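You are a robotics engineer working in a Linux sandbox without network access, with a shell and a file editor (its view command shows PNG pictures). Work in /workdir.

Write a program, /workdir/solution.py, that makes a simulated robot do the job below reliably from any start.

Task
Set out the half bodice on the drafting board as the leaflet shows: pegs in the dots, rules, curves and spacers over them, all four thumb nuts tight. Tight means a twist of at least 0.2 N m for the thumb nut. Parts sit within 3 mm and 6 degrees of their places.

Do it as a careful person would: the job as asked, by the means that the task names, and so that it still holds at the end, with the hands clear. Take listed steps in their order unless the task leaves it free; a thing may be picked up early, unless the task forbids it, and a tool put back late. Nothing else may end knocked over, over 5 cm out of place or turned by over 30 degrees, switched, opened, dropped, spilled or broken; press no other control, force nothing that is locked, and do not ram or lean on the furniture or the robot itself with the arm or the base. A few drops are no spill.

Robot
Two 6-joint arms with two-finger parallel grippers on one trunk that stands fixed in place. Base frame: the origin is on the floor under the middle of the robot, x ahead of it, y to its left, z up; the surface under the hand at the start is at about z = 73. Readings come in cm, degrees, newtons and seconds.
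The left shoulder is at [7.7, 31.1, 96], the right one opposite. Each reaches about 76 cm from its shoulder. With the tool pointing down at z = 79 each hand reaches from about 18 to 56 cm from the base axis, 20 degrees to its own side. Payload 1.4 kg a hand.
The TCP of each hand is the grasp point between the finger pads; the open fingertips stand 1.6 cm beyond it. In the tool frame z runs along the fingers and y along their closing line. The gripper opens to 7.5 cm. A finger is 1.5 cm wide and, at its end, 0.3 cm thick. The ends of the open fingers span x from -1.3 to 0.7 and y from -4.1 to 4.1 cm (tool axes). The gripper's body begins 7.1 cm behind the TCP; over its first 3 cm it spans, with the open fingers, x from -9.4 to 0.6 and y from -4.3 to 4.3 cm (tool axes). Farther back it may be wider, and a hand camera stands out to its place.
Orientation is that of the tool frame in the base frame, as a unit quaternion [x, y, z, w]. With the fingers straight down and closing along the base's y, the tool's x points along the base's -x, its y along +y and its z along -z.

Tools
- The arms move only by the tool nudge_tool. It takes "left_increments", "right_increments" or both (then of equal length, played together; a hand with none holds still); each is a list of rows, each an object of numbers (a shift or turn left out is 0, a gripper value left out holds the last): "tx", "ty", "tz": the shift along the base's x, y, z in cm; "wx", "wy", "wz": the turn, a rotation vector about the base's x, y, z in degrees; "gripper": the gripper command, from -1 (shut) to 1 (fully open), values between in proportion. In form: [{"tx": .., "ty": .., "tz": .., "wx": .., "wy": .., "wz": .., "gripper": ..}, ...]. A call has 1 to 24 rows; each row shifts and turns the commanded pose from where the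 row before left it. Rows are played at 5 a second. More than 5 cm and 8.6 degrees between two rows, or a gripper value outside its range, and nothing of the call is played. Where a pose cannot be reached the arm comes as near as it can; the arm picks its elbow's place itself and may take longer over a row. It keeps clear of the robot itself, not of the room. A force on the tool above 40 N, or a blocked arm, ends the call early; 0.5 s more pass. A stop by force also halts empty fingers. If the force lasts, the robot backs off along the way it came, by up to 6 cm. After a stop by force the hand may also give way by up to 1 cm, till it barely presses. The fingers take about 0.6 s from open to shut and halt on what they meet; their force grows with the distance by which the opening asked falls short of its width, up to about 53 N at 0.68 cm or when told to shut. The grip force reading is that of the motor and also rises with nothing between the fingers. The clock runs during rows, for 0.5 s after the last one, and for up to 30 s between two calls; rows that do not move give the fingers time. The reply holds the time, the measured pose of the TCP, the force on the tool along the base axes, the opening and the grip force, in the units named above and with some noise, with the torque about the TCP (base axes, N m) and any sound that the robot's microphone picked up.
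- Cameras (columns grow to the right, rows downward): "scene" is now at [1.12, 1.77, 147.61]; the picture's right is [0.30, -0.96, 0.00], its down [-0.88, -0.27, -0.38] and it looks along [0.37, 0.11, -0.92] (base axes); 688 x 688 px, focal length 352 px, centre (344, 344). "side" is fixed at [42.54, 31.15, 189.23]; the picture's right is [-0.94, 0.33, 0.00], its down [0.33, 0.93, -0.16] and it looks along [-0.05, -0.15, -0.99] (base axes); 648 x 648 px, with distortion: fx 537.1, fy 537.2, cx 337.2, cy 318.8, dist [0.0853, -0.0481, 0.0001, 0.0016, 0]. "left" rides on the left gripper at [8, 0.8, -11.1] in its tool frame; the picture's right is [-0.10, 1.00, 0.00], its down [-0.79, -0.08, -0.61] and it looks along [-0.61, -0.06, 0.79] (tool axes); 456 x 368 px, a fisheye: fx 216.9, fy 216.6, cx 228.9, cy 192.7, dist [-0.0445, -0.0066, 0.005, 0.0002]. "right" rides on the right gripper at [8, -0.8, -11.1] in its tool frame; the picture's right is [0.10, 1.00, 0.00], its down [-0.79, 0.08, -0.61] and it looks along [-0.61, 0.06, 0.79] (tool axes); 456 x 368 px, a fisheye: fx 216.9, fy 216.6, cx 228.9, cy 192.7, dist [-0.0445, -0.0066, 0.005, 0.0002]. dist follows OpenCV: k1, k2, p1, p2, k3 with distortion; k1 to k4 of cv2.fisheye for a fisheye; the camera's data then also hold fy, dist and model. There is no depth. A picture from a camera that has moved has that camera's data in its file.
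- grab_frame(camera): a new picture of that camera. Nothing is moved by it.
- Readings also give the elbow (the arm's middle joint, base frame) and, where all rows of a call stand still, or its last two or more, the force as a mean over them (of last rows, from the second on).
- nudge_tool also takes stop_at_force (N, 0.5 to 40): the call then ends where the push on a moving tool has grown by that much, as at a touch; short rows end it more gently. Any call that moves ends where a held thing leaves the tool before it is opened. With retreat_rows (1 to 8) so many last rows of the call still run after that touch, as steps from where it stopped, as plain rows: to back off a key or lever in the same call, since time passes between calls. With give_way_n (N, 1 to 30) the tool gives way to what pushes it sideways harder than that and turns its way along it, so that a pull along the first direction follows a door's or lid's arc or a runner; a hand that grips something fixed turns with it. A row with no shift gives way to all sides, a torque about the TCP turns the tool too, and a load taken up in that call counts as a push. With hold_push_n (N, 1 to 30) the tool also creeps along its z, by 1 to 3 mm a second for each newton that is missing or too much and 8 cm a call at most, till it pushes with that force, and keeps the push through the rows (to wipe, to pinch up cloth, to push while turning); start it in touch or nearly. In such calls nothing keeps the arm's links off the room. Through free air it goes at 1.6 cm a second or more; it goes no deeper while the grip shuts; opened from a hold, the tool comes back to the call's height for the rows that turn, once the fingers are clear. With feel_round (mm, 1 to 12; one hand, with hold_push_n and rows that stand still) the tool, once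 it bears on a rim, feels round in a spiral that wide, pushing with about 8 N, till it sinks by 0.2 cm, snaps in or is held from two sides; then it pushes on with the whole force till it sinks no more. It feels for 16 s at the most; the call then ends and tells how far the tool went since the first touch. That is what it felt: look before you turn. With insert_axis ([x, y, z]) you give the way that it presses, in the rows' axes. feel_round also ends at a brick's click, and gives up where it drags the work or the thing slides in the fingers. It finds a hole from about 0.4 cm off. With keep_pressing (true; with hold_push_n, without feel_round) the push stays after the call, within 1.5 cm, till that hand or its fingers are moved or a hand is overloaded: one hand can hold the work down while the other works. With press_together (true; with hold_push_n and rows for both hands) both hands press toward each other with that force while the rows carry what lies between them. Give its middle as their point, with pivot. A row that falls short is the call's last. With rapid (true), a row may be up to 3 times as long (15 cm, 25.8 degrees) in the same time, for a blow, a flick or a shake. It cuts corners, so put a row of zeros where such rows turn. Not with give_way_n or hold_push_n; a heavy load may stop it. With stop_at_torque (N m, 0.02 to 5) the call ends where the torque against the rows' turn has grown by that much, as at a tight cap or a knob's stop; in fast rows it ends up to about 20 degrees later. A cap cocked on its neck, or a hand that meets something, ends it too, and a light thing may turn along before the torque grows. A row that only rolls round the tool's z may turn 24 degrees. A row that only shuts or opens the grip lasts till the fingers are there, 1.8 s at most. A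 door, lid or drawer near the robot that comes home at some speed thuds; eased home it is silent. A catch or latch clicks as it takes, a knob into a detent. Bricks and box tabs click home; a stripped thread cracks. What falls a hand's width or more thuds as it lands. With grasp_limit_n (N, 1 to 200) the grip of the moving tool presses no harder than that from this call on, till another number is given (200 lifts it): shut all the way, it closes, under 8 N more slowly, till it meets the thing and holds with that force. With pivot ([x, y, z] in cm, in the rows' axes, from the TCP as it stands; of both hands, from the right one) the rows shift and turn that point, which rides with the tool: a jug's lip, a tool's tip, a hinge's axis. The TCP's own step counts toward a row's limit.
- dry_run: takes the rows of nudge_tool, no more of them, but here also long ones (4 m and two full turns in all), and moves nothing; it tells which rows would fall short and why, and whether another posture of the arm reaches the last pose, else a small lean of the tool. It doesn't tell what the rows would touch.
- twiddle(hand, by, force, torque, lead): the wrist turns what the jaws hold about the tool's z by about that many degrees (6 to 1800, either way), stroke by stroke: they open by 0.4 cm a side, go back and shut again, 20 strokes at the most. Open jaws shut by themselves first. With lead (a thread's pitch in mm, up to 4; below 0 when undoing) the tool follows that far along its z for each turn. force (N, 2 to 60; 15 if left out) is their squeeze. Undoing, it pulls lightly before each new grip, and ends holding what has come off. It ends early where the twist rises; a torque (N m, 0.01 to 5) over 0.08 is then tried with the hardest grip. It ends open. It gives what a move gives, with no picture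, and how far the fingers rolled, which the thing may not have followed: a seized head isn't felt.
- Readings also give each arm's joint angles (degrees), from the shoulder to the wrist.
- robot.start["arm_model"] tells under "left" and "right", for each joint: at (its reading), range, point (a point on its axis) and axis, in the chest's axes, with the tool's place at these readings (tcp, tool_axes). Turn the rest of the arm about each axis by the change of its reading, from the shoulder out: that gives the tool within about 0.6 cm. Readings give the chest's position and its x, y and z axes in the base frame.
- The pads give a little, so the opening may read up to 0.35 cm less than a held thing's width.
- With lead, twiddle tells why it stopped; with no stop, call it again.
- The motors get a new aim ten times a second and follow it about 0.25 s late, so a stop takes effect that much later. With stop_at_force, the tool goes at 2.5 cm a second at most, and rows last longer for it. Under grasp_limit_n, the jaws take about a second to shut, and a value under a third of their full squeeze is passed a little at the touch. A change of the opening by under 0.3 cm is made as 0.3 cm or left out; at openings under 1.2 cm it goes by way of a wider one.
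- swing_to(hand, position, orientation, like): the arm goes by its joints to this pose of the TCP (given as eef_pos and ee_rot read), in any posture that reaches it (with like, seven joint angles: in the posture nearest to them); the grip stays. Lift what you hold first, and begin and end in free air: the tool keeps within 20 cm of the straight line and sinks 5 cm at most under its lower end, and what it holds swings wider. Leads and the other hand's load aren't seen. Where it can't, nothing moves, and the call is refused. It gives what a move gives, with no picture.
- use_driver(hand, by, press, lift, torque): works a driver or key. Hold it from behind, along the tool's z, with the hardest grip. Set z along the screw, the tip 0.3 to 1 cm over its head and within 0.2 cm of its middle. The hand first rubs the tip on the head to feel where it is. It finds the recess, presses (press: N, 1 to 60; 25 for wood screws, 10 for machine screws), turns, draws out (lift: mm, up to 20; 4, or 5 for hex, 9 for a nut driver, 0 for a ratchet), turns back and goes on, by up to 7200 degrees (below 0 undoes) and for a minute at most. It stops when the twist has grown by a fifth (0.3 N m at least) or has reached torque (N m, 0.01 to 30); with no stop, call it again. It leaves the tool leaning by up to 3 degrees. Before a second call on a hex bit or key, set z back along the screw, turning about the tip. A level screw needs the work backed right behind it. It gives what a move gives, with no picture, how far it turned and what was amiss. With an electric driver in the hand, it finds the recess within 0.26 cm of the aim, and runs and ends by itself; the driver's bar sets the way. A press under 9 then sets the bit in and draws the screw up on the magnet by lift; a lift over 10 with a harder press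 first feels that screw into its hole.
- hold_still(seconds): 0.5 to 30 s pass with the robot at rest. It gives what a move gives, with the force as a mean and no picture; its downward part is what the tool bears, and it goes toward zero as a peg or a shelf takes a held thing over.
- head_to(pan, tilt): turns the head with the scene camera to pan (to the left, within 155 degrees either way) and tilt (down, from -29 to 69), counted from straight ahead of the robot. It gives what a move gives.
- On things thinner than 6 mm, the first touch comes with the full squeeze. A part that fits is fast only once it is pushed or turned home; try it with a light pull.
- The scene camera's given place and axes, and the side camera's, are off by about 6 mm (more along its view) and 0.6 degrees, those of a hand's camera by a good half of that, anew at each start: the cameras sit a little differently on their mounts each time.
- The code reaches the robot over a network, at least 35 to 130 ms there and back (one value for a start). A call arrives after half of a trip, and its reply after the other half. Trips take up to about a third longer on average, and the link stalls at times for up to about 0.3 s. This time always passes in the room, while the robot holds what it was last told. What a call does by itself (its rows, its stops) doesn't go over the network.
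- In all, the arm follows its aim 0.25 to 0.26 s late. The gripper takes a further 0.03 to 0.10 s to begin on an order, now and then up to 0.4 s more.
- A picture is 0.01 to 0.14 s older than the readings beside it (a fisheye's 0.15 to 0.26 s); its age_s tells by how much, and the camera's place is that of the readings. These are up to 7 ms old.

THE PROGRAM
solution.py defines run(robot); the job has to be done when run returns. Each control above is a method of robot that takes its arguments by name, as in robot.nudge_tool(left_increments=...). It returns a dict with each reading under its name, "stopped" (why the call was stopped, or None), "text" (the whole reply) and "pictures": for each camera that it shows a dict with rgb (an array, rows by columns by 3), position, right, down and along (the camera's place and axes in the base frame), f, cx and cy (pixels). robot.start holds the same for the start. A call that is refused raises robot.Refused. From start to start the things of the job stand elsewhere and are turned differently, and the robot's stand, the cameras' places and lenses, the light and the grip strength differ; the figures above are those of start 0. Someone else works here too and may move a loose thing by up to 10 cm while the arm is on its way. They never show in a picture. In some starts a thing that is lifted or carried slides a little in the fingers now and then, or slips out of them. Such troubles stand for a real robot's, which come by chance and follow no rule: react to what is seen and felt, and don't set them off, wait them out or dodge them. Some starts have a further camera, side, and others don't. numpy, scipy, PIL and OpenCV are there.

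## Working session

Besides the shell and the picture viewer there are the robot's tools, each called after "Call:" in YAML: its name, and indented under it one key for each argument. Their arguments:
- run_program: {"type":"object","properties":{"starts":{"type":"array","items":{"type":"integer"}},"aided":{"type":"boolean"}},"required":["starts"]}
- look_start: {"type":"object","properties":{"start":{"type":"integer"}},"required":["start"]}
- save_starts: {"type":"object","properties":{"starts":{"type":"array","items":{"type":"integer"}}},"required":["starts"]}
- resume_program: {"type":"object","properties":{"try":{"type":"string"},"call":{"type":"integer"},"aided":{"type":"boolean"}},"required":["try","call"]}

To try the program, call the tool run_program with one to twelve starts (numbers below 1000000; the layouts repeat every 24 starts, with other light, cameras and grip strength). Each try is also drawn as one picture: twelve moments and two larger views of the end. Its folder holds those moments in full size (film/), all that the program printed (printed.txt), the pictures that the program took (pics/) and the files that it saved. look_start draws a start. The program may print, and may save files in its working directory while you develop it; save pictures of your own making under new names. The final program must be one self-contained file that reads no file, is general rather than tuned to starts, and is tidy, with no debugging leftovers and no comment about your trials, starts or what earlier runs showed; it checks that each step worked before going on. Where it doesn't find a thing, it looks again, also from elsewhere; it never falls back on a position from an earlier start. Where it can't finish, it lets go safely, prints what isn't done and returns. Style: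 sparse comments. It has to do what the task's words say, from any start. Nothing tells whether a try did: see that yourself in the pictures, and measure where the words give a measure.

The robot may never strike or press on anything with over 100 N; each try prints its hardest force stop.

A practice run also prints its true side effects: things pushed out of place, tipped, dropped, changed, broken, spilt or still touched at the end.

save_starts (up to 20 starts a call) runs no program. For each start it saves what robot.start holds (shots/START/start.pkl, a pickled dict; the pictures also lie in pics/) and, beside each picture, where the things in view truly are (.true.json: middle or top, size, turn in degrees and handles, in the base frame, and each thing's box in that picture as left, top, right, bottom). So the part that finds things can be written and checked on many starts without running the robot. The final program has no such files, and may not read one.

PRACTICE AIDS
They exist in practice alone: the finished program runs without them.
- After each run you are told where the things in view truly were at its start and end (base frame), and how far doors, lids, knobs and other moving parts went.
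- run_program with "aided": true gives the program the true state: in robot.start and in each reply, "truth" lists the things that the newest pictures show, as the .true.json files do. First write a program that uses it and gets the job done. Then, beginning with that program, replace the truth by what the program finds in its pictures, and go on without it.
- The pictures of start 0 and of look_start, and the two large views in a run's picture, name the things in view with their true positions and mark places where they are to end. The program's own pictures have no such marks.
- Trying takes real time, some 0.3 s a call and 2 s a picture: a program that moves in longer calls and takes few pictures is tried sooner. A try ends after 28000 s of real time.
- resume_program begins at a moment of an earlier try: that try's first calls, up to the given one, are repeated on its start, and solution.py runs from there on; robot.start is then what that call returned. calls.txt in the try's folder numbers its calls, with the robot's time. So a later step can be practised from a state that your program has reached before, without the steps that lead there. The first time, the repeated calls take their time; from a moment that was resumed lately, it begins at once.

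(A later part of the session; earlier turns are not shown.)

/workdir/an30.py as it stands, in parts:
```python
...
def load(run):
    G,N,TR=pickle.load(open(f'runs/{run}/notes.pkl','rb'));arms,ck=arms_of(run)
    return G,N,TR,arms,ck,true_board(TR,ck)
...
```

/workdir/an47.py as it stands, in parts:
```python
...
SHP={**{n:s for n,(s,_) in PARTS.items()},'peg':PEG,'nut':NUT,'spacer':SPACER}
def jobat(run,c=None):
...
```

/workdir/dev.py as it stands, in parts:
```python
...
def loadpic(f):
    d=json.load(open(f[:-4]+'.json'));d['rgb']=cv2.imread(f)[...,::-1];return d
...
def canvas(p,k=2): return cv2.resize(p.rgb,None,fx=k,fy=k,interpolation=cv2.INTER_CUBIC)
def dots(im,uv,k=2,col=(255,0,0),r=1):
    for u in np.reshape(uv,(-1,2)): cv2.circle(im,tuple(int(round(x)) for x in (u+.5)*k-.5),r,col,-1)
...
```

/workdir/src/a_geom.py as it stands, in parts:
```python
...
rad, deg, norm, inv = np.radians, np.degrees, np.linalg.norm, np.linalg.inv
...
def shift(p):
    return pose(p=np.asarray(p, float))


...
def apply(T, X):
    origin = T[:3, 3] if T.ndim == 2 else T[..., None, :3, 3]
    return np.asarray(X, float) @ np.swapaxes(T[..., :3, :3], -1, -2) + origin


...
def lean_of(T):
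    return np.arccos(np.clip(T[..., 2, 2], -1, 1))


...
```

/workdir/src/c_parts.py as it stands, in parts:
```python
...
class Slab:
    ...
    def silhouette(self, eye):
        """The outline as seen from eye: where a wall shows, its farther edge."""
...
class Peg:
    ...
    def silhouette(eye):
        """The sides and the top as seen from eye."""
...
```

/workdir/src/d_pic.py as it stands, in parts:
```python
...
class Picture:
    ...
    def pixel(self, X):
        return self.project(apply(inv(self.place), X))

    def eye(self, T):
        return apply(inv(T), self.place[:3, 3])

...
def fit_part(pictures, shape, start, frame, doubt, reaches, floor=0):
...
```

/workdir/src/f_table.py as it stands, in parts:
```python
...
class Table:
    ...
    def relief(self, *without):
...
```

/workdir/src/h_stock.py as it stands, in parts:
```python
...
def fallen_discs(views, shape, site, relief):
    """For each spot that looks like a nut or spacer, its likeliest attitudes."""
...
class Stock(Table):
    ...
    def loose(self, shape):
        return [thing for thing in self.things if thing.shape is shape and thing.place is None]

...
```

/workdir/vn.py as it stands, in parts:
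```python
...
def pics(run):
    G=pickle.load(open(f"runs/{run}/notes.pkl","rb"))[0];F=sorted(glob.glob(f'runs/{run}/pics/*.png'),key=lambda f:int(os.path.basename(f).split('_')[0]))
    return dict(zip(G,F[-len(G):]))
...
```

```bash
cd /workdir && for s in 5 6 7; do echo "== $s"; grep -E "DROP|FOUND|TRUTH|PLAN|TROUBLE|SET|SKIP|NUTOK|FAILED|EXC|hull|cpu|MISSED|SHORT" runs/041_start$s/notes.txt | awk '/FOUND peg/{f=1;print;next} /TRUTH/{if(f)print;f=0;next} {f=0;print}' | cut -c1-170; done
```

```text
== 5
c111 t242 w122 PLAN the peg at the neck point left seat 1.41 tilt 0.00 0.00 0.00 0.00 [-10.  61.  62.  55.   1.  87.] [-0. 48. 87. 43.  0. -3.]
c125 t271 w134 DROP peg 0.00 [55.77 25.71 80.67]
c125 t271 w134 TROUBLE dropped
c140 t309 w152 hull 0.57 [59.77 23.11 73.6 ] [0.   0.89 0.45]
c140 t309 w153 FOUND peg [59.75 23.03 73.52] 72.73 lean 70.03 yaw 82.53
c140 t309 w153 TRUTH peg [([55.7, 33.8, 75.8], 94.0, 0), ([55.9, 29.8, 75.8], 94.0, 0), ([60.9, 24.0, 73.4], 141.0, 90), ([56.2, 21.8, 75.8], 93.0, 0), ([56.3, 17.8, 75.8
c140 t309 w153 PLAN the peg at the neck point left seat 1.33 tilt 0.00 0.00 0.00 0.00 [-1. 60. 64. 54.  0. 86.] [-0. 48. 87. 43.  0. -3.]
c185 t373 w189 SET 0
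c185 t373 w189 PLAN the peg at the chest point left seat 1.49 tilt 0.00 0.00 0.00 0.00 [-5. 60. 63. 54.  1. 92.] [-22.  54.  75.  49.   1.   5.]
c206 t405 w205 DROP peg 0.30 [49.93 21.33 79.74]
c206 t405 w205 TROUBLE dropped
c221 t442 w226 hull 0.76 [52.33 24.33 75.4 ] [0. 0. 1.]
c221 t442 w226 FOUND peg [52.37 24.44 75.3 ] 73.00 lean 0.00 yaw -177.51
c221 t442 w226 TRUTH peg [([45.5, 29.7, 76.0], -176.0, 0), ([52.7, 24.6, 75.3], 116.0, 0), ([60.9, 24.0, 73.4], 141.0, 90), ([55.9, 21.9, 75.8], 95.0, 0), ([56.2, 17.9, 7
c221 t442 w226 PLAN the peg at the chest point left seat 1.82 tilt 0.00 0.00 0.00 0.00 [ -4.  62.  61.  56.   1. -97.] [-22.  54.  75.  49.   1.   5.]
c251 t490 w251 SET 1
c251 t490 w251 PLAN the green part left seat 2.28 tilt 10.00 10.00 0.00 0.00 [-58.  62.  63.  47.  -7. -55.] [-59.  26. 124.  19.   5.  19.]
c265 t514 w262 DROP green 0.50 [23.46  0.8  80.38]
c265 t514 w262 TROUBLE dropped
c283 t560 w282 FOUND green [25.49 -2.55 75.6 ] 75.20 lean 0.00 yaw 128.13
c283 t560 w283 PLAN the green part left seat 0.79 tilt 0.00 0.00 0.00 0.00 [-57.  47.  87.  43.   1. -17.] [-61.  32. 116.  31.   1.  18.]
c334 t639 w332 SET 5
c334 t639 w332 PLAN the spacer at the nape point left seat 2.18 tilt 20.00 20.00 0.00 0.00 [-26.  59.  70.  29.   2.   0.] [ 15.  20. 136.   3.   2.   2.]
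c348 t662 w343 DROP spacer 0.30 [47.89 21.51 79.88]
c348 t662 w343 TROUBLE dropped
c363 t696 w361 FOUND spacer [49.72 18.38 73.4 ] 73.00 lean 0.00 yaw -24.67
c363 t696 w361 FOUND spacer [45.14 14.44 76.3 ] 76.29 lean 89.39 yaw -4.12
c363 t696 w361 FOUND spacer [53.15 22.62 74.14] 73.95 lean 62.28 yaw 4.28
c363 t696 w361 FOUND spacer [53.31 26.57 73.93] 73.64 lean 43.00 yaw 1.96
c363 t696 w361 FOUND spacer [44.95 29.48 76.26] 76.25 lean 87.21 yaw 179.15
c363 t696 w361 FOUND spacer [52.59 22.83 75.88] 75.81 lean 80.39 yaw 27.06
c363 t696 w362 PLAN the spacer at the nape point left drag 0.66 tilt 15.00 15.00 80.39 80.39 [-8. 49. 78. 35.  1. -3.] [-11.  45.  87.  32.   0.  -5.]
c366 t702 w365 TROUBLE the spacer is not where it was
c382 t742 w384 FOUND spacer [45.22 29.29 76.31] 76.28 lean 84.55 yaw -177.37
c382 t742 w384 FOUND spacer [52.31 22.31 75.92] 75.73 lean 60.39 yaw 3.72
c382 t742 w384 FOUND spacer [48.5  18.76 74.09] 74.08 lean 88.89 yaw 179.72
c382 t742 w384 FOUND spacer [53.31 22.93 74.15] 73.94 lean 58.97 yaw 3.08
c382 t742 w384 FOUND spacer [48.62 31.33 74.09] 74.09 lean 89.94 yaw -179.87
c382 t742 w384 FOUND spacer [45.12 14.55 76.29] 76.25 lean 85.13 yaw 152.86
c382 t742 w384 PLAN the spacer at the nape point left relay 4.05 tilt 37.13 -28.00 85.13 20.00 [-20.  29. 128. -16.   5.   3.] [  0.  47. 103.  57.  -4.   6.]
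c385 t750 w387 TROUBLE the spacer is not where it was
c399 t784 w405 FOUND spacer [53.09  1.28 73.4 ] 73.00 lean 0.00 yaw -79.30
c399 t784 w405 FOUND spacer [49.72 18.39 73.4 ] 73.00 lean 0.00 yaw 25.58
c399 t784 w405 FOUND spacer [48.35 18.48 76.27] 76.22 lean 82.00 yaw -0.52
c399 t784 w405 FOUND spacer [53.11 22.86 74.13] 73.93 lean 58.53 yaw 3.81
c399 t784 w405 FOUND spacer [45.12 14.36 76.28] 76.26 lean 87.13 yaw 92.32
c399 t784 w405 PLAN the spacer at the nape point left seat 3.89 tilt 28.00 28.00 0.00 0.00 [-31.  59.  72.  19.  -0.  -5.] [ 15.  16. 144. -11.   3.   2.]
c441 t849 w451 SET 8
c441 t849 w452 PLAN the thumb nut at the waist point left seat 8.75 tilt 10.00 10.00 0.00 0.00 [-22.  70.  48.  55.   9.  54.] [-40.  66.  46.  57.  -4. -32.]
c459 t880 w466 DROP nut 0.30 [49.1   3.47 78.88]
c459 t880 w466 TROUBLE dropped
c475 t924 w486 FOUND nut [55.95 -6.49 73.95] 73.00 lean 0.00 yaw 35.13
c475 t924 w486 FOUND nut [51.45  6.84 73.95] 73.00 lean 0.00 yaw 76.95
c475 t924 w487 PLAN the thumb nut at the waist point left seat 7.47 tilt 10.00 10.00 0.00 0.00 [-26.  67.  52.  48.  -1. -16.] [-40.  66.  46.  57.  -4. -32.]
c486 t945 w496 SHORT 0 8 ["left joints allow a turn about the tool's z of: [140.0, -100.0]", 'stopped in row 8 (left hand): the held thing left the tool; the commanded po
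c486 t945 w496 TROUBLE the nut slipped out of the fingers
c504 t989 w516 FOUND nut [56.1  -6.14 73.95] 73.00 lean 0.00 yaw -95.14
c504 t989 w516 FOUND nut [50.85  2.82 73.92] 73.00 lean 14.42 yaw 11.56
c504 t989 w517 PLAN the thumb nut at the waist point left relay 1.72 tilt 15.79 30.00 14.42 0.00 [-31.  63.  61.  40.  -5. -35.] [-39.  37. 109.   2.  -3. -11.]
c535 t1041 w544 FOUND nut [42.39  1.6  75.67] 76.62 lean 180.00 yaw -122.81
c535 t1041 w545 PLAN the thumb nut at the waist point right relay 10.30 tilt 28.00 28.00 0.00 0.00 [25. 60. 70. 20. -1.  3.] [ 51.  37. 109.   4.  -1.   4.]
c559 t1089 w571 PLAN the thumb nut at the waist point right seat 3.31 tilt 10.00 10.00 0.00 0.00 [50. 50. 81. 37. -1.  3.] [ 35.  53.  70.  45.  -6. -26.]
c581 t1121 w600 NUTOK 16 
c582 t1122 w601 PLAN the thumb nut at the side point right relay 10.59 tilt 35.00 35.00 0.00 0.00 [ 5. 68. 57. 18. -4. -1.] [ 51.  29. 127. -13.  -0.   4.]
c595 t1145 w613 DROP nut 0.15 [ 58.97 -15.39  78.78]
c595 t1145 w613 TROUBLE dropped
c612 t1184 w633 FOUND nut [ 67.51 -14.92  73.95] 73.00 lean 0.00 yaw 126.15
c612 t1184 w633 FOUND nut [ 62.5  -17.63  73.95] 73.00 lean 0.00 yaw 128.37
c612 t1184 w634 PLAN the thumb nut at the side point right relay 9.62 tilt 28.00 28.00 0.00 0.00 [13. 66. 58. 26.  1.  6.] [ 49.  28. 124.  -3.  -2.   2.]
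c633 t1218 w656 PLAN the thumb nut at the side point right seat 1.85 tilt 0.00 0.00 0.00 0.00 [49. 48. 86. 44. -2.  1.] [ 57.  32. 109.  36.  -2.   3.]
c655 t1250 w687 NUTOK 17 
c659 t1262 w692 cpu 67.20
== 6
c137 t304 w151 PLAN the peg at the neck point left seat 2.11 tilt 20.00 20.00 0.00 0.00 [-5. 61. 62. 41. -2. -4.] [-6. 45. 93. 26. -2. -4.]
c153 t335 w165 DROP peg 0.30 [51.21 25.78 79.34]
c153 t335 w165 TROUBLE dropped
c168 t372 w182 hull 0.84 [55.21 25.58 75.4 ] [0. 0. 1.]
c168 t372 w182 FOUND peg [55.32 25.68 75.3 ] 73.00 lean 0.00 yaw 157.20
c168 t372 w182 TRUTH peg [([57.9, 33.6, 75.8], 85.0, 0), ([57.6, 29.6, 75.8], 85.0, 0), ([54.7, 25.4, 75.3], 80.0, 0), ([56.9, 21.6, 75.8], 85.0, 0), ([56.6, 17.6, 75.8],
c168 t372 w182 PLAN the peg at the neck point left seat 2.09 tilt 20.00 20.00 0.00 0.00 [-1. 61. 63. 40. -1.  1.] [-6. 45. 93. 26. -2. -4.]
c202 t418 w213 MISSED peg
c210 t426 w220 MISSED peg
c236 t460 w245 SET 0
c236 t460 w245 PLAN the peg at the chest point left seat 2.06 tilt 20.00 20.00 0.00 0.00 [-5. 56. 74. 34. -1. -1.] [-24.  52.  79.  32.  -1.  -1.]
c253 t486 w258 DROP peg 0.15 [53.02 19.35 79.69]
c253 t486 w258 TROUBLE dropped
c268 t523 w276 hull 0.74 [54.02 23.15 76.2 ] [0. 0. 1.]
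c268 t523 w276 FOUND peg [53.9  23.07 75.3 ] 73.00 lean 0.00 yaw 39.11
c268 t523 w276 TRUTH peg [([57.4, 33.7, 75.8], 87.0, 0), ([50.8, 25.8, 75.6], 91.0, 90), ([53.5, 22.9, 75.3], 75.0, 0), ([56.8, 21.7, 75.8], 87.0, 0), ([56.6, 17.7, 75.8]
c268 t523 w276 PLAN the peg at the chest point left seat 2.10 tilt 20.00 20.00 0.00 0.00 [-9. 60. 64. 39. -0.  2.] [-24.  52.  79.  32.  -1.  -1.]
c301 t569 w305 SET 1
c301 t569 w305 PLAN the green part right seat 0.63 tilt -0.00 0.00 0.00 0.00 [ 22.  37. 114.  29.  -2.  16.] [ 60.  44.  93.  43.  -2. -37.]
c317 t602 w319 DROP green 0.00 [ 34.17 -17.21  80.87]
c317 t602 w319 TROUBLE dropped
c332 t642 w338 FOUND green [ 34.05 -17.3   73.4 ] 73.00 lean 0.00 yaw 177.58
c332 t642 w338 PLAN the green part right seat 0.63 tilt 0.00 0.00 0.00 0.00 [ 21.  37. 114.  29.  -2.  15.] [ 60.  44.  93.  43.  -2. -37.]
c339 t655 w343 PLAN the green part right seat 0.72 tilt 0.00 0.00 0.00 0.00 [21. 54. 81. 45. -2. 14.] [ 60.  44.  93.  43.  -2. -37.]
c377 t715 w384 SET 5
c377 t715 w384 PLAN the spacer at the nape point left seat 3.18 tilt 20.00 20.00 0.00 0.00 [-19.  67.  56.  41.  -0.   2.] [  5.  30. 120.  14.  -2.  -3.]
c398 t758 w402 DROP spacer 0.50 [46.98 27.99 79.85]
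c398 t758 w402 TROUBLE dropped
c414 t794 w422 FOUND spacer [49.64 22.27 75.6 ] 75.20 lean 0.00 yaw -119.14
c414 t794 w422 FOUND spacer [55.32 27.2  74.13] 73.94 lean 60.22 yaw -5.19
c414 t794 w422 FOUND spacer [55.05 24.39 74.14] 73.95 lean 61.55 yaw -6.03
c414 t794 w422 FOUND spacer [54.73 20.75 74.16] 73.96 lean 59.69 yaw -3.96
c414 t794 w422 FOUND spacer [49.62 38.77 73.89] 73.60 lean 44.10 yaw 90.00
c414 t794 w422 FOUND spacer [53.79 24.83 76.36] 76.16 lean 59.73 yaw -4.99
c414 t794 w422 FOUND spacer [53.21 27.47 76.34] 76.16 lean 62.62 yaw -1.03
c414 t794 w422 FOUND spacer [41.54 33.71 76.3 ] 76.24 lean 81.58 yaw -88.79
c414 t794 w422 PLAN the spacer at the nape point left drag 0.73 tilt 15.00 15.00 59.73 59.73 [-7. 55. 67. 47. -0.  1.] [ 2. 43. 89. 37.  2. 10.]
c419 t804 w426 TROUBLE the spacer is not where it was
c435 t843 w446 FOUND spacer [49.68 22.24 75.6 ] 75.20 lean 0.00 yaw -100.54
c435 t843 w446 FOUND spacer [54.07 27.39 74.1 ] 74.05 lean 82.40 yaw -0.61
c435 t843 w446 FOUND spacer [54.08 25.42 74.1 ] 74.05 lean 81.99 yaw -3.80
c435 t843 w446 FOUND spacer [53.94 18.72 74.11] 74.05 lean 81.41 yaw -1.55
c435 t843 w446 PLAN the spacer at the nape point left seat 0.87 tilt 10.00 10.00 0.00 0.00 [-10.  53.  77.  44.  -0.   2.] [  5.  36. 108.  30.  -1.  -3.]
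c454 t871 w466 MISSED spacer
c481 t909 w498 SET 8
c481 t909 w499 PLAN the thumb nut at the waist point right relay 10.77 tilt 28.00 28.00 0.00 0.00 [ 6. 61. 69. 22.  1.  4.] [ 40.  35. 112.   5.  -1.   0.]
c497 t941 w513 DROP nut 0.15 [ 55.5  -17.2   78.67]
c497 t941 w513 TROUBLE dropped
c514 t982 w532 FOUND nut [62.21 -6.44 73.95] 73.00 lean 0.00 yaw 52.32
c514 t982 w532 FOUND nut [ 58.39 -20.21  73.95] 73.00 lean 0.00 yaw 69.74
c514 t982 w532 FOUND nut [ 68.1  -22.75  73.95] 73.00 lean 0.00 yaw -2.57
c514 t982 w533 PLAN the thumb nut at the waist point right seat 8.69 tilt 20.00 20.00 0.00 0.00 [10. 62. 63. 34. -1. -0.] [ 26.  50.  77.  35. -12. -30.]
c535 t1016 w550 NUTOK 16 
c537 t1019 w552 PLAN the thumb nut at the side point right relay 10.77 tilt 42.00 42.00 0.00 0.00 [ 6. 67. 63.  8. -2. -1.] [62. 48. 95. -5.  0.  2.]
c553 t1043 w564 DROP nut 0.30 [57.78 -3.75 79.  ]
c553 t1043 w564 TROUBLE dropped
c568 t1078 w582 FOUND nut [62.68 -6.38 73.95] 73.00 lean 0.00 yaw -63.48
c568 t1078 w582 FOUND nut [ 69.35 -13.65  73.95] 73.00 lean 0.00 yaw -75.78
c568 t1078 w582 FOUND nut [57.17 -6.36 73.47] 74.42 lean 180.00 yaw 13.83
c568 t1078 w583 PLAN the thumb nut at the side point right relay 11.89 tilt 48.00 48.00 0.00 0.00 [21. 61. 79. -8. -5. -4.] [ 53.  30. 138. -36.   1.   2.]
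c590 t1113 w604 PLAN the thumb nut at the side point right seat 1.62 tilt 0.00 0.00 0.00 0.00 [52. 55. 72. 53. -2.  2.] [ 49.  32. 111.  37.  -2. -27.]
c618 t1155 w637 NUTOK 17 
c623 t1168 w642 cpu 57.10
== 7
c111 t242 w124 PLAN the peg at the neck point left seat 2.08 tilt 0.00 0.00 0.00 0.00 [ 1. 63. 58. 60.  1. 88.] [ 6. 52. 79. 50.  1.  4.]
c127 t277 w140 DROP peg 0.70 [45.03 34.55 80.61]
c127 t277 w140 TROUBLE dropped
c141 t308 w156 hull 0.69 [51.43 35.15 73.4 ] [0.99 0.15 0.  ]
c141 t308 w156 FOUND peg [51.61 35.27 73.28] 73.20 lean 87.95 yaw 8.61
c141 t308 w156 TRUTH peg [([55.3, 43.4, 75.8], 91.0, 0), ([55.3, 39.4, 75.8], 91.0, 0), ([51.2, 35.0, 73.4], 99.0, 90), ([55.5, 31.4, 75.8], 91.0, 0), ([55.6, 27.4, 75.8]
c141 t308 w156 PLAN the peg at the neck point left seat 2.10 tilt 0.00 0.00 0.00 0.00 [-3. 64. 58. 60.  1. 84.] [ 6. 52. 79. 50.  1.  4.]
c183 t365 w190 SET 0
c183 t365 w190 PLAN the peg at the chest point left seat 5.00 tilt -20.00 -20.00 0.00 0.00 [-13.  61.  68.  50. -19.  94.] [-27.  57.  75.  58. -17.  60.]
c198 t391 w204 DROP peg 0.70 [45.58 19.34 80.05]
c201 t394 w205 SET 1
c201 t394 w205 PLAN the green part left seat 0.91 tilt -0.00 0.00 0.00 0.00 [-51.  56.  77.  49.   2. -52.] [-53.  25. 128.  29.   2.  27.]
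c215 t419 w217 DROP green 0.70 [23.46  9.54 80.92]
c215 t419 w217 TROUBLE dropped
c231 t462 w241 FOUND green [25.06  6.53 75.6 ] 75.20 lean 0.00 yaw 113.56
c231 t462 w241 PLAN the green part left seat 0.54 tilt 0.00 0.00 0.00 0.00 [-51.  34. 113.  35.   2.   4.] [-53.  25. 128.  29.   2.  27.]
c278 t545 w290 SET 5
c278 t545 w290 PLAN the spacer at the nape point left seat 1.40 tilt 0.00 0.00 0.00 0.00 [-19.  62.  64.  55.   1.  88.] [ 21.  40. 103.  39.   0.  -1.]
c290 t565 w299 DROP spacer 0.00 [52.8  18.07 80.47]
c290 t565 w299 TROUBLE dropped
c306 t603 w318 FOUND spacer [51.63 17.55 74.01] 73.99 lean 87.99 yaw 15.44
c306 t603 w318 FOUND spacer [53.59 12.02 73.4 ] 73.00 lean 0.00 yaw -47.30
c306 t603 w318 FOUND spacer [45.9  19.53 76.29] 76.24 lean 83.55 yaw -87.94
c306 t603 w318 FOUND spacer [53.97  8.15 74.1 ] 74.04 lean 81.81 yaw -23.84
c306 t603 w318 PLAN the spacer at the nape point left seat 2.78 tilt 20.00 20.00 0.00 0.00 [-19.  63.  62.  46.  18.  54.] [ 22.  25. 128.   9.   1.  -1.]
c340 t661 w354 SET 8
c340 t661 w355 PLAN the thumb nut at the waist point right seat 4.98 tilt 10.00 10.00 0.00 0.00 [ 31.  34. 119.  17.   1.  -2.] [ 40.  64.  50.  56.  -5. -31.]
c355 t692 w368 DROP nut 0.00 [ 35.17 -13.09  81.02]
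c355 t692 w368 TROUBLE dropped
c370 t732 w389 FOUND nut [ 35.03 -13.2   73.95] 73.00 lean 0.00 yaw 139.81
c370 t732 w389 FOUND nut [ 24.01 -25.15  73.95] 73.00 lean 0.00 yaw -151.63
c370 t732 w389 FOUND nut [32.71 -1.63 74.43] 74.92 lean 121.51 yaw 88.59
c370 t732 w390 PLAN the thumb nut at the waist point right drag 0.44 tilt 15.00 15.00 121.51 121.51 [ 48.  35. 107.  22.   0.  -2.] [ 39.  23. 128.  14.  -2. -10.]
c373 t740 w393 TROUBLE the nut is not where it was
c387 t777 w410 FOUND nut [ 34.97 -13.21  73.95] 73.00 lean 0.00 yaw -140.00
c387 t777 w411 PLAN the thumb nut at the waist point right seat 4.99 tilt 10.00 10.00 0.00 0.00 [ 31.  33. 119.  17.   0.  -2.] [ 40.  64.  50.  56.  -5. -31.]
c412 t830 w436 NUTOK 16 
c413 t832 w437 PLAN the thumb nut at the side point right seat 2.43 tilt 0.00 0.00 0.00 0.00 [ 26.  17. 150.  12.   0. -46.] [61. 41. 94. 44.  0. -2.]
c426 t851 w445 SHORT 0 8 ["right joints allow a turn about the tool's z of: [180.0, -60.0]", 'stopped in row 6 (right hand): the held thing left the tool; the commanded p
c426 t851 w445 TROUBLE the nut slipped out of the fingers
c440 t885 w461 SHORT 0 40 ["right hand out of reach, approached as far as the arm can: row 17 (row 17: the arm would meet the robot's body; short by 0.0 cm and 7.0 degree
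c440 t885 w461 TROUBLE the right arm was stopped on its way: None
c445 t896 w469 PLAN the thumb nut at the side point right seat 1.85 tilt -0.00 0.00 0.00 0.00 [ 31.  40. 107.  32.   0.  -2.] [61. 41. 94. 44.  0. -2.]
c460 t928 w482 DROP nut 1.00 [24.03  1.73 81.05]
c472 t946 w490 TROUBLE the nut does not lie in its place
c488 t990 w510 FOUND nut [ 24.33 -10.92  73.95] 73.00 lean 0.00 yaw -62.59
c488 t990 w510 PLAN the thumb nut at the side point right seat 1.90 tilt 0.00 0.00 0.00 0.00 [ 50.  30. 127.  22.   0. -20.] [61. 41. 94. 44.  0. -2.]
c513 t1043 w536 NUTOK 17 
c517 t1055 w541 cpu 51.07
```

```bash
cd /workdir && sed -n '/^c168 .*PLAN/,/^c236/p' runs/041_start6/notes.txt | cut -c1-220 | grep -v TRUTH; grep -A1 confirm runs/041_start6/notes.txt | head -3 | cut -c1-250; echo; sed -n '/^c198/,/^c201/p' runs/041_start7/notes.txt | cut -c1-250; echo; grep -h "confirm.* peg" runs/03[47]*/notes.txt runs/041*/notes.txt | awk '{print $7,$8}' | sort -n | head -30 | tr '\n' ';'
```

```text
c168 t372 w182 PLAN the peg at the neck point left seat 2.09 tilt 20.00 20.00 0.00 0.00 [-1. 61. 63. 40. -1.  1.] [-6. 45. 93. 26. -2. -4.]
c171 t378 w184 sight #171 peg 0.92 23 moved [2.44 1.61] -0.00
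c173 t380 w185 sight #173 peg 0.76 19 moved [0.85 0.19] -0.00
c174 t383 w186 land [1.45 0.73 3.05]
c178 t388 w189 grip peg over 0.05 off [2.28 0.76 1.78] width 0.68
c183 t396 w195 held #183 peg 1.00 0 slide 10.00 lean -13.10
c183 t396 w195 board #183  0.98 196 moved [-0.21  1.5   0.69]
c183 t396 w195 aim step [-7.15 -1.09  0.  ] miss 33.93 over 5.51
c185 t398 w197 board #185  0.96 135 moved [-1.23  1.79 -0.47]
c185 t398 w197 aim step [-0.88  0.03 -0.  ] miss 3.25 over 0.25
c188 t401 w200 board #188  0.99 145 moved [-0.92  1.36  0.65]
c188 t401 w200 aim step [ 0.28  0.14 -0.  ] miss 1.10 over 0.50
c193 t407 w204 board #193  0.99 141 moved [-0.21  1.45  0.65]
c193 t407 w204 aim step [-0.22 -0.1   0.  ] miss 0.88 over 0.44
c198 t414 w209 board #198  0.99 144 moved [-0.67  1.5   0.35]
c198 t414 w209 aim step [ 0.02 -0.03  0.  ] miss 0.13 over 0.48
c200 t416 w211 dip 0.48 0.48 [-0.37 -0.06] [-2.4, 0.5, 5.1]
c201 t418 w212 down 0.76 [ 0.17 -0.14] [ 0.07 -0.05 -0.11] [-3.2, -0.2, 10.7]
c202 t418 w213 MISSED peg
c204 t420 w214 held #204 peg 1.00 0 slide 6.65 lean -8.59
c204 t420 w214 board #204  0.99 164 moved [-1.01  1.28 -0.28]
c204 t420 w214 aim step [-5.78 -0.17 -0.  ] miss 22.68 over 3.03
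c206 t422 w216 board #206  0.94 117 moved [-0.87  1.92  0.45]
c206 t422 w216 aim step [ 0.19 -0.04  0.  ] miss 0.61 over 0.65
c208 t425 w218 dip 0.52 0.52 [ 0.62 -0.2 ] [-5.8, -0.2, 7.1]
c209 t426 w220 down 0.66 [4.97 0.31] [-0.02 -1.16  0.21] [-3.0, 0.3, 7.9]
c210 t426 w220 MISSED peg
c212 t428 w222 held #212 peg 1.00 0 slide 10.00 lean -11.18
c212 t428 w222 board #212  0.98 141 moved [-0.95  1.59 -0.35]
c212 t428 w222 aim step [-4.96  0.07 -0.  ] miss 16.77 over 2.92
c214 t430 w224 board #214  0.63 57 moved [-0.45  1.7   0.53]
c214 t430 w224 aim step [-0.23  0.2  -0.  ] miss 0.86 over 0.68
c227 t449 w238 board #227  0.64 59 moved [-1.01  2.01  0.31]
c227 t449 w238 aim step [ 0.8 -0.1  0. ] miss 1.93 over 0.87
c229 t451 w240 board #229  0.61 55 moved [-0.95  1.61  0.19]
c229 t451 w240 aim step [-0.1   0.05 -0.  ] miss 0.28 over 0.65
c230 t452 w241 dip 0.70 0.70 [-1.77  0.24] [-2.4, -0.1, 3.1]
c231 t454 w242 down 0.22 [ 6.16 -0.11] [-0.1  -1.53  0.06] [-4.3, 1.0, 5.4]
c232 t456 w243 down 0.23 [6.48 0.47] [ 0.   -1.63  0.22] [-1.0, -0.3, 3.3]
c236 t460 w245 confirm #236 peg 0.36 9 True [-0.09  0.53  0.94] [-0.09 -0.34 -0.  ]
c236 t460 w245 confirm #236 peg 0.36 9 True [-0.09  0.53  0.94] [-0.09 -0.34 -0.  ]
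c236 t460 w245 TRUTH peg [([57.4, 33.7, 75.8], 87.0, 0), ([50.8, 25.8, 75.6], 91.0, 90), ([54.7, 25.4, 75.3], 80.0, 0), ([56.7, 21.7, 75.8], 87.0, 0), ([56.6, 17.7, 75.8], 87.0, 0)]
--

c198 t391 w204 DROP peg 0.70 [45.58 19.34 80.05]
c201 t394 w205 confirm #201 peg 0.44 7 True [ 0.31  0.81 -0.  ] [ 0.01 -0.    0.  ]

0.36 9;0.44 7;0.64 16;0.72 18;0.72 18;0.76 19;0.76 19;0.76 19;0.76 19;0.76 19;0.80 20;0.80 20;0.80 20;0.80 20;0.80 20;0.80 20;0.80 20;0.80 20;0.80 20;0.80 20;0.80 20;0.80 20;0.80 20;0.84 21;0.84 21;0.84 21;0.84 21;0.84 21;0.84 21;0.84 21;
```

```bash
cd /workdir && python3 vn.py 041_start6 171 173 183 204 212 236 -k 2 -n 3 -c 100 60 360 330; sed -n '/^c168 .*PLAN/,/^c236/p' runs/041_start6/notes.txt | cut -c1-220 | grep TRUTH
```

```text
c183 t396 w195 TRUTH peg [([57.4, 33.7, 75.8], 87.0, 0), ([49.9, 25.5, 82.9], 80.0, 1), ([54.7, 25.4, 75.3], 80.0, 0), ([56.7, 21.7, 75.8], 87.0, 0), ([56.6, 17.7, 75.8], 87.0, 0)]
c202 t418 w213 TRUTH peg [([57.4, 33.7, 75.8], 87.0, 0), ([50.4, 25.7, 77.5], 80.0, 12), ([54.7, 25.4, 75.3], 80.0, 0), ([56.7, 21.7, 75.8], 87.0, 0), ([56.6, 17.7, 75.8], 87.0, 0)]
c204 t420 w214 TRUTH peg [([57.4, 33.7, 75.8], 87.0, 0), ([50.1, 25.8, 80.7], 80.0, 12), ([54.7, 25.4, 75.3], 80.0, 0), ([56.7, 21.7, 75.8], 87.0, 0), ([56.6, 17.7, 75.8], 87.0, 0)]
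c210 t426 w220 TRUTH peg [([57.4, 33.7, 75.8], 87.0, 0), ([51.2, 25.8, 77.4], 81.0, 22), ([54.7, 25.4, 75.3], 80.0, 0), ([56.7, 21.7, 75.8], 87.0, 0), ([56.6, 17.7, 75.8], 87.0, 0)]
c212 t428 w222 TRUTH peg [([57.4, 33.7, 75.8], 87.0, 0), ([51.0, 25.8, 80.8], 81.0, 21), ([54.7, 25.4, 75.3], 80.0, 0), ([56.7, 21.7, 75.8], 87.0, 0), ([56.6, 17.7, 75.8], 87.0, 0)]
```

View /workdir/v/a.png

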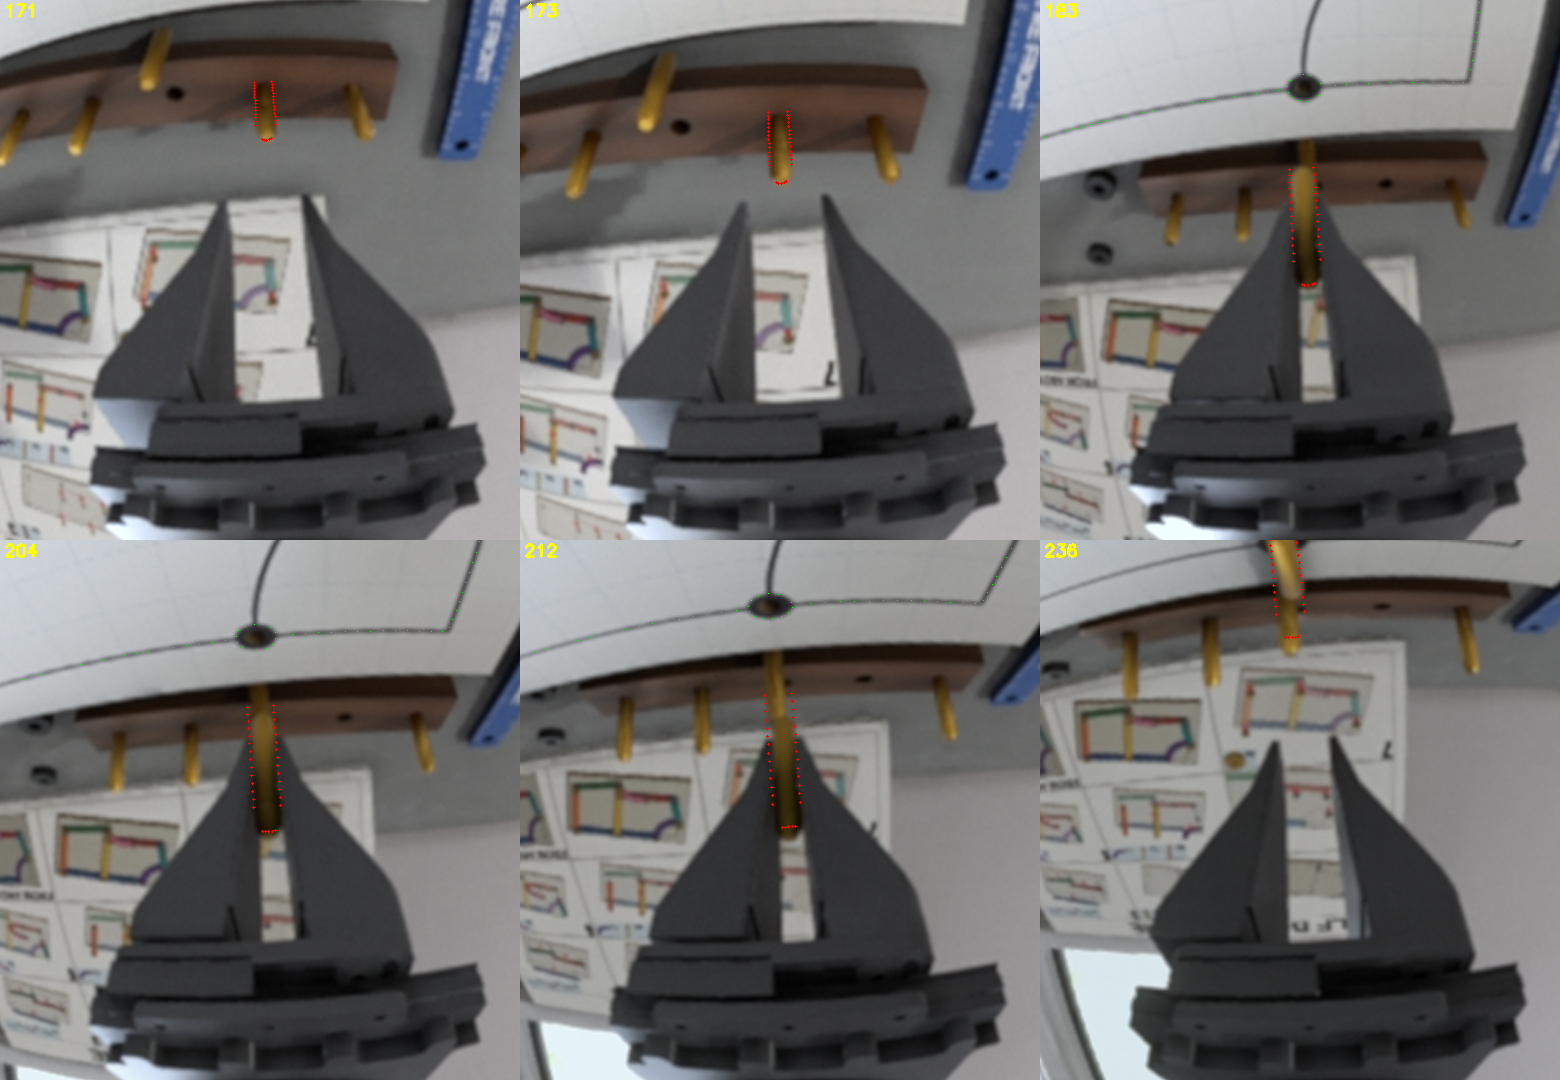

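```bash
cd /workdir && grep -h "held.* peg" runs/03[47]*/notes.txt | awk '{print int($10+10.5)-10}' | sort -n | uniq -c | tr '\n' ';'; echo
cat > an56.py <<'EOF'
# offline harness for look_round
from an47 import *
def rounds(pat,name=None):
    for run in sorted(os.path.basename(r) for r in glob.glob(f'runs/{pat}')):
        try: G,N,TR=pickle.load(open(f'runs/{run}/notes.pkl','rb'))
        except Exception: continue
        P=pics(run);views=[]
        for tag,m,place,op,nm,T in N:
            if tag=='round': views.append((m,place,op))
            elif tag=='site':
                vs,views=views,[]
                if name and nm not in name: continue
                j,_=jobat(run,m);V=[]
                for n,pl,o in vs:
                    p=Picture(loadpic(P[n]));p.place=pl;p.open=cv2.imdecode(o,0);p.number=n;V.append(p)
                tr={tuple(t['centre']):t for n,_,_ in vs for t in TR.get(n,[]) if nm in t['name']}
                yield run,m,j,V,SHP[nm],place,list(tr.values())
def crop(p,shape,T,r=30,k=4,mark=True):
    u,v=np.rint(p.pixel(apply(T,shape.middle))).astype(int)
    im=canvas(p,k);im*=230/np.percentile(p.rgb,98)
    if mark: dots(im,p.pixel(apply(T,shape.silhouette(p.eye(T))[0])),k,(255,0,0),1)
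    im=cv2.copyMakeBorder(im,400,400,400,400,0);u,v=np.clip(u,-50,500)*k+400,np.clip(v,-50,400)*k+400
    return im[v-r*k:v+r*k,u-r*k:u+r*k].copy()
if __name__=='__main__':
    for run,m,j,V,shape,site,tr in rounds(sys.argv[1],sys.argv[2].split(',')):
        print(run,m,site[:3,3],[(t['centre'],t['tilt']) for t in tr])
        rel=j.relief(*j.loose(shape))
        for guesses in fallen_discs(V,shape,site,rel):
            fits=[fit_part(V,shape,T,shift(apply(T,shape.middle)),(0.15,0.15,0.15,0.3,0.3,0.05),(4,2.5,1.5)) for T in guesses]
            fits.sort(key=lambda f:-f[2])
            print('   ',apply(fits[0][0],shape.middle),[(round(float(s),2),c,int(deg(lean_of(T)))) for T,s,c in fits])
EOF
python3 an56.py '041*' spacer
```

```text
      1 -8;      3 -6;      1 -5;      1 -3;      5 -2;     23 -1;     50 0;     33 1;      9 2;      4 3;      1 5;      1 7;
041_start0 372 [50.51 19.06 79.24] []
    [51.95 18.23 73.39] [(0.4, 71, 0), (0.35, 64, 17), (0.34, 60, 93), (0.23, 46, 38)]
    [44.38 29.56 76.29] [(0.41, 70, 90), (0.35, 53, 96), (0.28, 53, 89), (0.29, 48, 2), (0.28, 46, 91)]
    [43.89 14.48 76.31] [(0.36, 59, 86), (0.3, 57, 64), (0.28, 56, 56), (0.33, 55, 91), (0.28, 49, 6)]
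    [52.44 20.7  75.92] [(0.22, 44, 56)]
    [51.96 18.22 73.39] [(0.4, 70, 0), (0.35, 62, 93), (0.34, 57, 27), (0.22, 41, 31)]
    [44.26 28.91 76.28] [(0.29, 51, 90), (0.28, 50, 96), (0.26, 50, 83), (0.23, 40, 89)]
    [53.39 21.13 74.16] [(0.4, 81, 55), (0.38, 73, 62), (0.21, 43, 95), (0.21, 37, 84)]
    [53.52 14.45 74.12] [(0.32, 57, 91), (0.29, 56, 63), (0.25, 47, 64), (0.22, 40, 62)]
041_start0 390 [43.98 29.61 76.29] []
    [51.85 17.96 73.42] [(0.67, 84, 3), (0.57, 62, 92), (0.44, 51, 92), (0.46, 47, 89)]
    [35.89 37.71 76.29] [(0.44, 84, 89), (0.44, 77, 91), (0.39, 64, 83), (0.35, 53, 88), (0.19, 34, 1)]
    [44.5  29.61 76.29] [(0.49, 93, 88), (0.31, 63, 65), (0.33, 59, 91), (0.28, 50, 91), (0.22, 38, 6)]
    [50.44 36.31 74.14] [(0.41, 77, 63), (0.35, 62, 64), (0.21, 34, 85), (0.18, 30, 88)]
    [51.35 31.36 74.14] [(0.45, 91, 57), (0.41, 82, 57), (0.29, 59, 97), (0.29, 48, 82)]
    [53.5  21.18 74.14] [(0.52, 77, 61), (0.35, 49, 82), (0.32, 47, 101), (0.33, 44, 83)]
    [50.56 30.8  75.93] [(0.32, 61, 60), (0.32, 52, 82), (0.23, 46, 44), (0.23, 43, 59)]
041_start4 336 [42.96 29.87 80.68] [([59.1, -1.4, 73.4], 0), ([46.0, 27.4, 75.6], 0)]
    [46.1  27.58 75.66] [(0.79, 139, 1), (0.41, 72, 32), (0.3, 59, 61), (0.32, 58, 31)]
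    [39.8  32.12 76.3 ] [(0.31, 54, 94), (0.27, 52, 63), (0.27, 51, 91), (0.27, 51, 85), (0.2, 35, 4)]
    [55.03 23.91 73.92] [(0.6, 122, 52), (0.66, 104, 62), (0.38, 65, 58), (0.26, 43, 58), (0.19, 33, 3)]
    [48.81 25.12 76.33] [(0.41, 67, 97), (0.36, 64, 93), (0.34, 61, 90), (0.33, 55, 85), (0.2, 35, 2)]
    [54.94 20.72 74.15] [(0.5, 61, 61), (0.34, 42, 88), (0.31, 38, 60), (0.3, 37, 97)]
041_start4 354 [49.2  25.11 76.28] [([59.1, -1.4, 73.4], 0), ([46.0, 27.4, 75.6], 0)]
    [46.08 27.59 75.5 ] [(0.62, 109, 2), (0.3, 58, 58), (0.29, 56, 39), (0.22, 39, 90)]
    [53.99 19.72 75.94] [(0.25, 47, 62), (0.22, 39, 88), (0.17, 34, 35), (0.16, 32, 32)]
    [54.76 23.86 74.12] [(0.4, 77, 63), (0.24, 43, 89), (0.2, 33, 82), (0.16, 26, 100)]
    [48.89 24.91 76.29] [(0.36, 64, 90), (0.31, 59, 87), (0.32, 57, 89), (0.29, 52, 87), (0.23, 40, 10)]
    [40.02 31.72 76.3 ] [(0.35, 63, 91), (0.33, 62, 93), (0.31, 54, 90), (0.34, 49, 91), (0.29, 47, 3)]
    [54.64 23.85 74.15] [(0.32, 62, 59), (0.27, 48, 89), (0.26, 46, 60), (0.21, 35, 80)]
    [39.86 31.55 76.28] [(0.39, 73, 93), (0.33, 59, 91), (0.31, 51, 84), (0.3, 46, 90), (0.27, 44, 7)]
    [48.85 24.81 76.29] [(0.39, 69, 91), (0.31, 54, 90), (0.26, 51, 23), (0.28, 50, 84), (0.23, 41, 3)]
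    [54.95 19.4  74.12] [(0.5, 95, 63), (0.38, 72, 61), (0.25, 45, 92), (0.23, 43, 88), (0.16, 28, 4)]
041_start5 363 [47.89 21.51 79.88] [([53.6, 1.5, 73.4], 0), ([50.2, 18.5, 73.4], 0)]
    [49.72 18.38 73.38] [(0.55, 102, 3), (0.41, 83, 37), (0.38, 78, 52), (0.31, 55, 92)]
    [45.14 14.44 76.3 ] [(0.44, 76, 89), (0.37, 60, 99), (0.29, 53, 3), (0.32, 52, 83), (0.3, 50, 91)]
    [44.95 29.48 76.26] [(0.35, 62, 92), (0.26, 53, 88), (0.28, 47, 92), (0.26, 43, 90), (0.19, 33, 1)]
    [53.15 22.62 74.14] [(0.42, 75, 62), (0.39, 65, 79), (0.34, 60, 59), (0.34, 60, 84), (0.2, 37, 3)]
    [52.59 22.83 75.88] [(0.33, 54, 80), (0.26, 53, 99), (0.16, 33, 92), (0.17, 28, 87)]
    [53.31 26.57 73.93] [(0.37, 75, 42), (0.39, 70, 62), (0.24, 43, 89), (0.2, 38, 55)]
041_start5 382 [52.24 22.65 75.81] [([53.6, 1.5, 73.4], 0), ([50.2, 18.5, 73.4], 0)]
    [48.5  18.76 74.09] [(0.39, 74, 88), (0.31, 55, 4), (0.27, 50, 38), (0.26, 46, 88), (0.23, 41, 88)]
    [45.12 14.55 76.29] [(0.38, 62, 85), (0.34, 60, 91), (0.24, 47, 93), (0.24, 37, 85), (0.21, 30, 3)]
    [52.31 22.31 75.92] [(0.37, 75, 60), (0.21, 40, 92), (0.2, 38, 84), (0.2, 38, 84)]
    [45.22 29.29 76.31] [(0.41, 77, 95), (0.37, 66, 84), (0.35, 57, 93), (0.25, 51, 85), (0.26, 46, 11)]
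    [45.22 29.31 76.32] [(0.41, 77, 95), (0.35, 63, 85), (0.35, 58, 93), (0.24, 49, 86), (0.24, 43, 12)]
    [48.62 31.33 74.09] [(0.38, 69, 89), (0.3, 55, 90), (0.24, 44, 86), (0.25, 42, 80)]
    [53.31 22.93 74.15] [(0.36, 72, 58), (0.31, 54, 88), (0.28, 53, 91), (0.24, 45, 89)]
041_start5 399 [45.47 14.36 76.25] [([53.6, 1.5, 73.4], 0), ([50.2, 18.5, 73.4], 0)]
    [49.32 17.65 74.14] [(0.43, 82, 53), (0.44, 77, 1), (0.33, 55, 93), (0.27, 51, 57)]
    [53.11 22.86 74.13] [(0.41, 63, 58), (0.35, 55, 58), (0.3, 46, 90), (0.3, 45, 83)]
    [45.12 14.36 76.28] [(0.34, 60, 92), (0.34, 56, 86), (0.34, 53, 96), (0.24, 45, 61), (0.21, 37, 3)]
    [56.34 16.02 75.96] [(0.29, 46, 60)]
    [48.35 18.48 76.27] [(0.39, 80, 97), (0.42, 69, 81), (0.37, 65, 56), (0.19, 31, 87)]
    [52.33 17.52 75.69] [(0.22, 45, 33), (0.21, 43, 32), (0.23, 38, 93), (0.17, 34, 27)]
    [53.09  1.28 73.37] [(0.87, 168, 1), (0.52, 81, 89), (0.48, 80, 67), (0.48, 80, 89), (0.5, 78, 91)]
    [52.55 23.71 75.9 ] [(0.31, 48, 91), (0.3, 43, 92), (0.3, 41, 64), (0.27, 38, 85)]
041_start6 414 [46.98 27.99 79.85] [([63.1, 8.4, 73.4], 0), ([49.1, 22.0, 75.6], 180)]
    [49.64 22.27 75.57] [(0.71, 126, 1), (0.41, 67, 90), (0.39, 65, 92), (0.33, 56, 30)]
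    [53.79 24.83 76.36] [(0.37, 70, 59), (0.3, 50, 87), (0.25, 44, 84), (0.25, 42, 91)]
    [53.21 27.47 76.34] [(0.37, 66, 62), (0.27, 44, 80), (0.2, 41, 26), (0.24, 39, 87)]
    [49.62 38.77 73.89] [(0.57, 80, 44), (0.57, 80, 43), (0.55, 75, 43), (0.47, 58, 61)]
    [55.05 24.39 74.14] [(0.46, 88, 61), (0.32, 61, 53), (0.24, 39, 95), (0.22, 36, 86), (0.14, 25, 1)]
    [55.32 27.2  74.13] [(0.47, 90, 60), (0.34, 65, 60), (0.29, 51, 55), (0.18, 29, 89), (0.16, 28, 1)]
    [41.54 33.71 76.3 ] [(0.38, 59, 98), (0.23, 47, 92), (0.25, 44, 88), (0.26, 43, 92), (0.22, 39, 2)]
    [54.73 20.75 74.16] [(0.48, 83, 59), (0.34, 64, 52), (0.31, 54, 90), (0.26, 49, 91), (0.17, 30, 1)]
    [55.19 25.75 74.14] [(0.47, 89, 60), (0.28, 54, 53), (0.27, 45, 87), (0.24, 39, 87), (0.15, 26, 4)]
    [55.41 28.28 74.14] [(0.46, 88, 60), (0.42, 79, 60), (0.21, 35, 91), (0.19, 32, 94)]
041_start6 435 [53.3  24.86 76.16] [([63.1, 8.4, 73.4], 0), ([49.1, 22.0, 75.6], 180)]
    [49.68 22.24 75.54] [(0.69, 121, 1), (0.3, 61, 57), (0.31, 61, 54), (0.28, 54, 62)]
    [53.78 20.53 74.09] [(0.27, 55, 88), (0.28, 50, 95), (0.23, 46, 54), (0.19, 37, 80), (0.18, 31, 4)]
    [54.08 25.42 74.1 ] [(0.36, 69, 98), (0.37, 66, 88), (0.23, 43, 96), (0.19, 37, 85), (0.13, 23, 1)]
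    [54.24 27.3  74.08] [(0.34, 60, 89), (0.27, 55, 61), (0.26, 53, 88), (0.16, 28, 88)]
    [54.19 25.41 74.08] [(0.38, 68, 88), (0.27, 54, 90), (0.23, 41, 93), (0.2, 35, 85), (0.13, 23, 0)]
    [53.94 18.72 74.11] [(0.36, 68, 98), (0.36, 64, 87), (0.28, 57, 56), (0.22, 42, 62), (0.13, 23, 6)]
    [54.85 24.51 74.09] [(0.31, 55, 88), (0.27, 52, 93), (0.2, 38, 95), (0.17, 33, 57), (0.11, 20, 4)]
    [53.98 19.2  74.12] [(0.34, 64, 95), (0.3, 61, 55), (0.26, 50, 62), (0.25, 42, 95), (0.15, 26, 3)]
    [54.07 27.39 74.1 ] [(0.43, 81, 97), (0.35, 62, 83), (0.24, 45, 96), (0.18, 32, 86)]
041_start7 306 [52.8  18.07 80.47] [([51.5, 17.5, 74.0], 90), ([53.0, 1.6, 73.4], 0)]
    [45.9  19.53 76.29] [(0.35, 66, 96), (0.27, 53, 61), (0.25, 47, 86), (0.22, 43, 59), (0.16, 28, 4)]
    [53.59 12.02 73.42] [(0.49, 88, 2), (0.43, 87, 60), (0.36, 67, 31), (0.33, 54, 92)]
    [49.86 29.94 74.1 ] [(0.25, 47, 96), (0.22, 42, 57), (0.22, 39, 93), (0.17, 33, 55)]
    [51.63 17.55 74.01] [(0.57, 107, 92), (0.58, 102, 87), (0.52, 99, 90), (0.51, 97, 87), (0.27, 47, 1)]
    [53.57 12.01 73.41] [(0.47, 86, 2), (0.35, 66, 31), (0.32, 56, 89), (0.32, 52, 91)]
    [53.97  8.15 74.1 ] [(0.44, 62, 81), (0.36, 54, 79), (0.36, 50, 86), (0.34, 48, 84)]
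    [49.   23.17 74.15] [(0.31, 61, 71), (0.25, 44, 92), (0.24, 43, 90), (0.19, 37, 87)]
```

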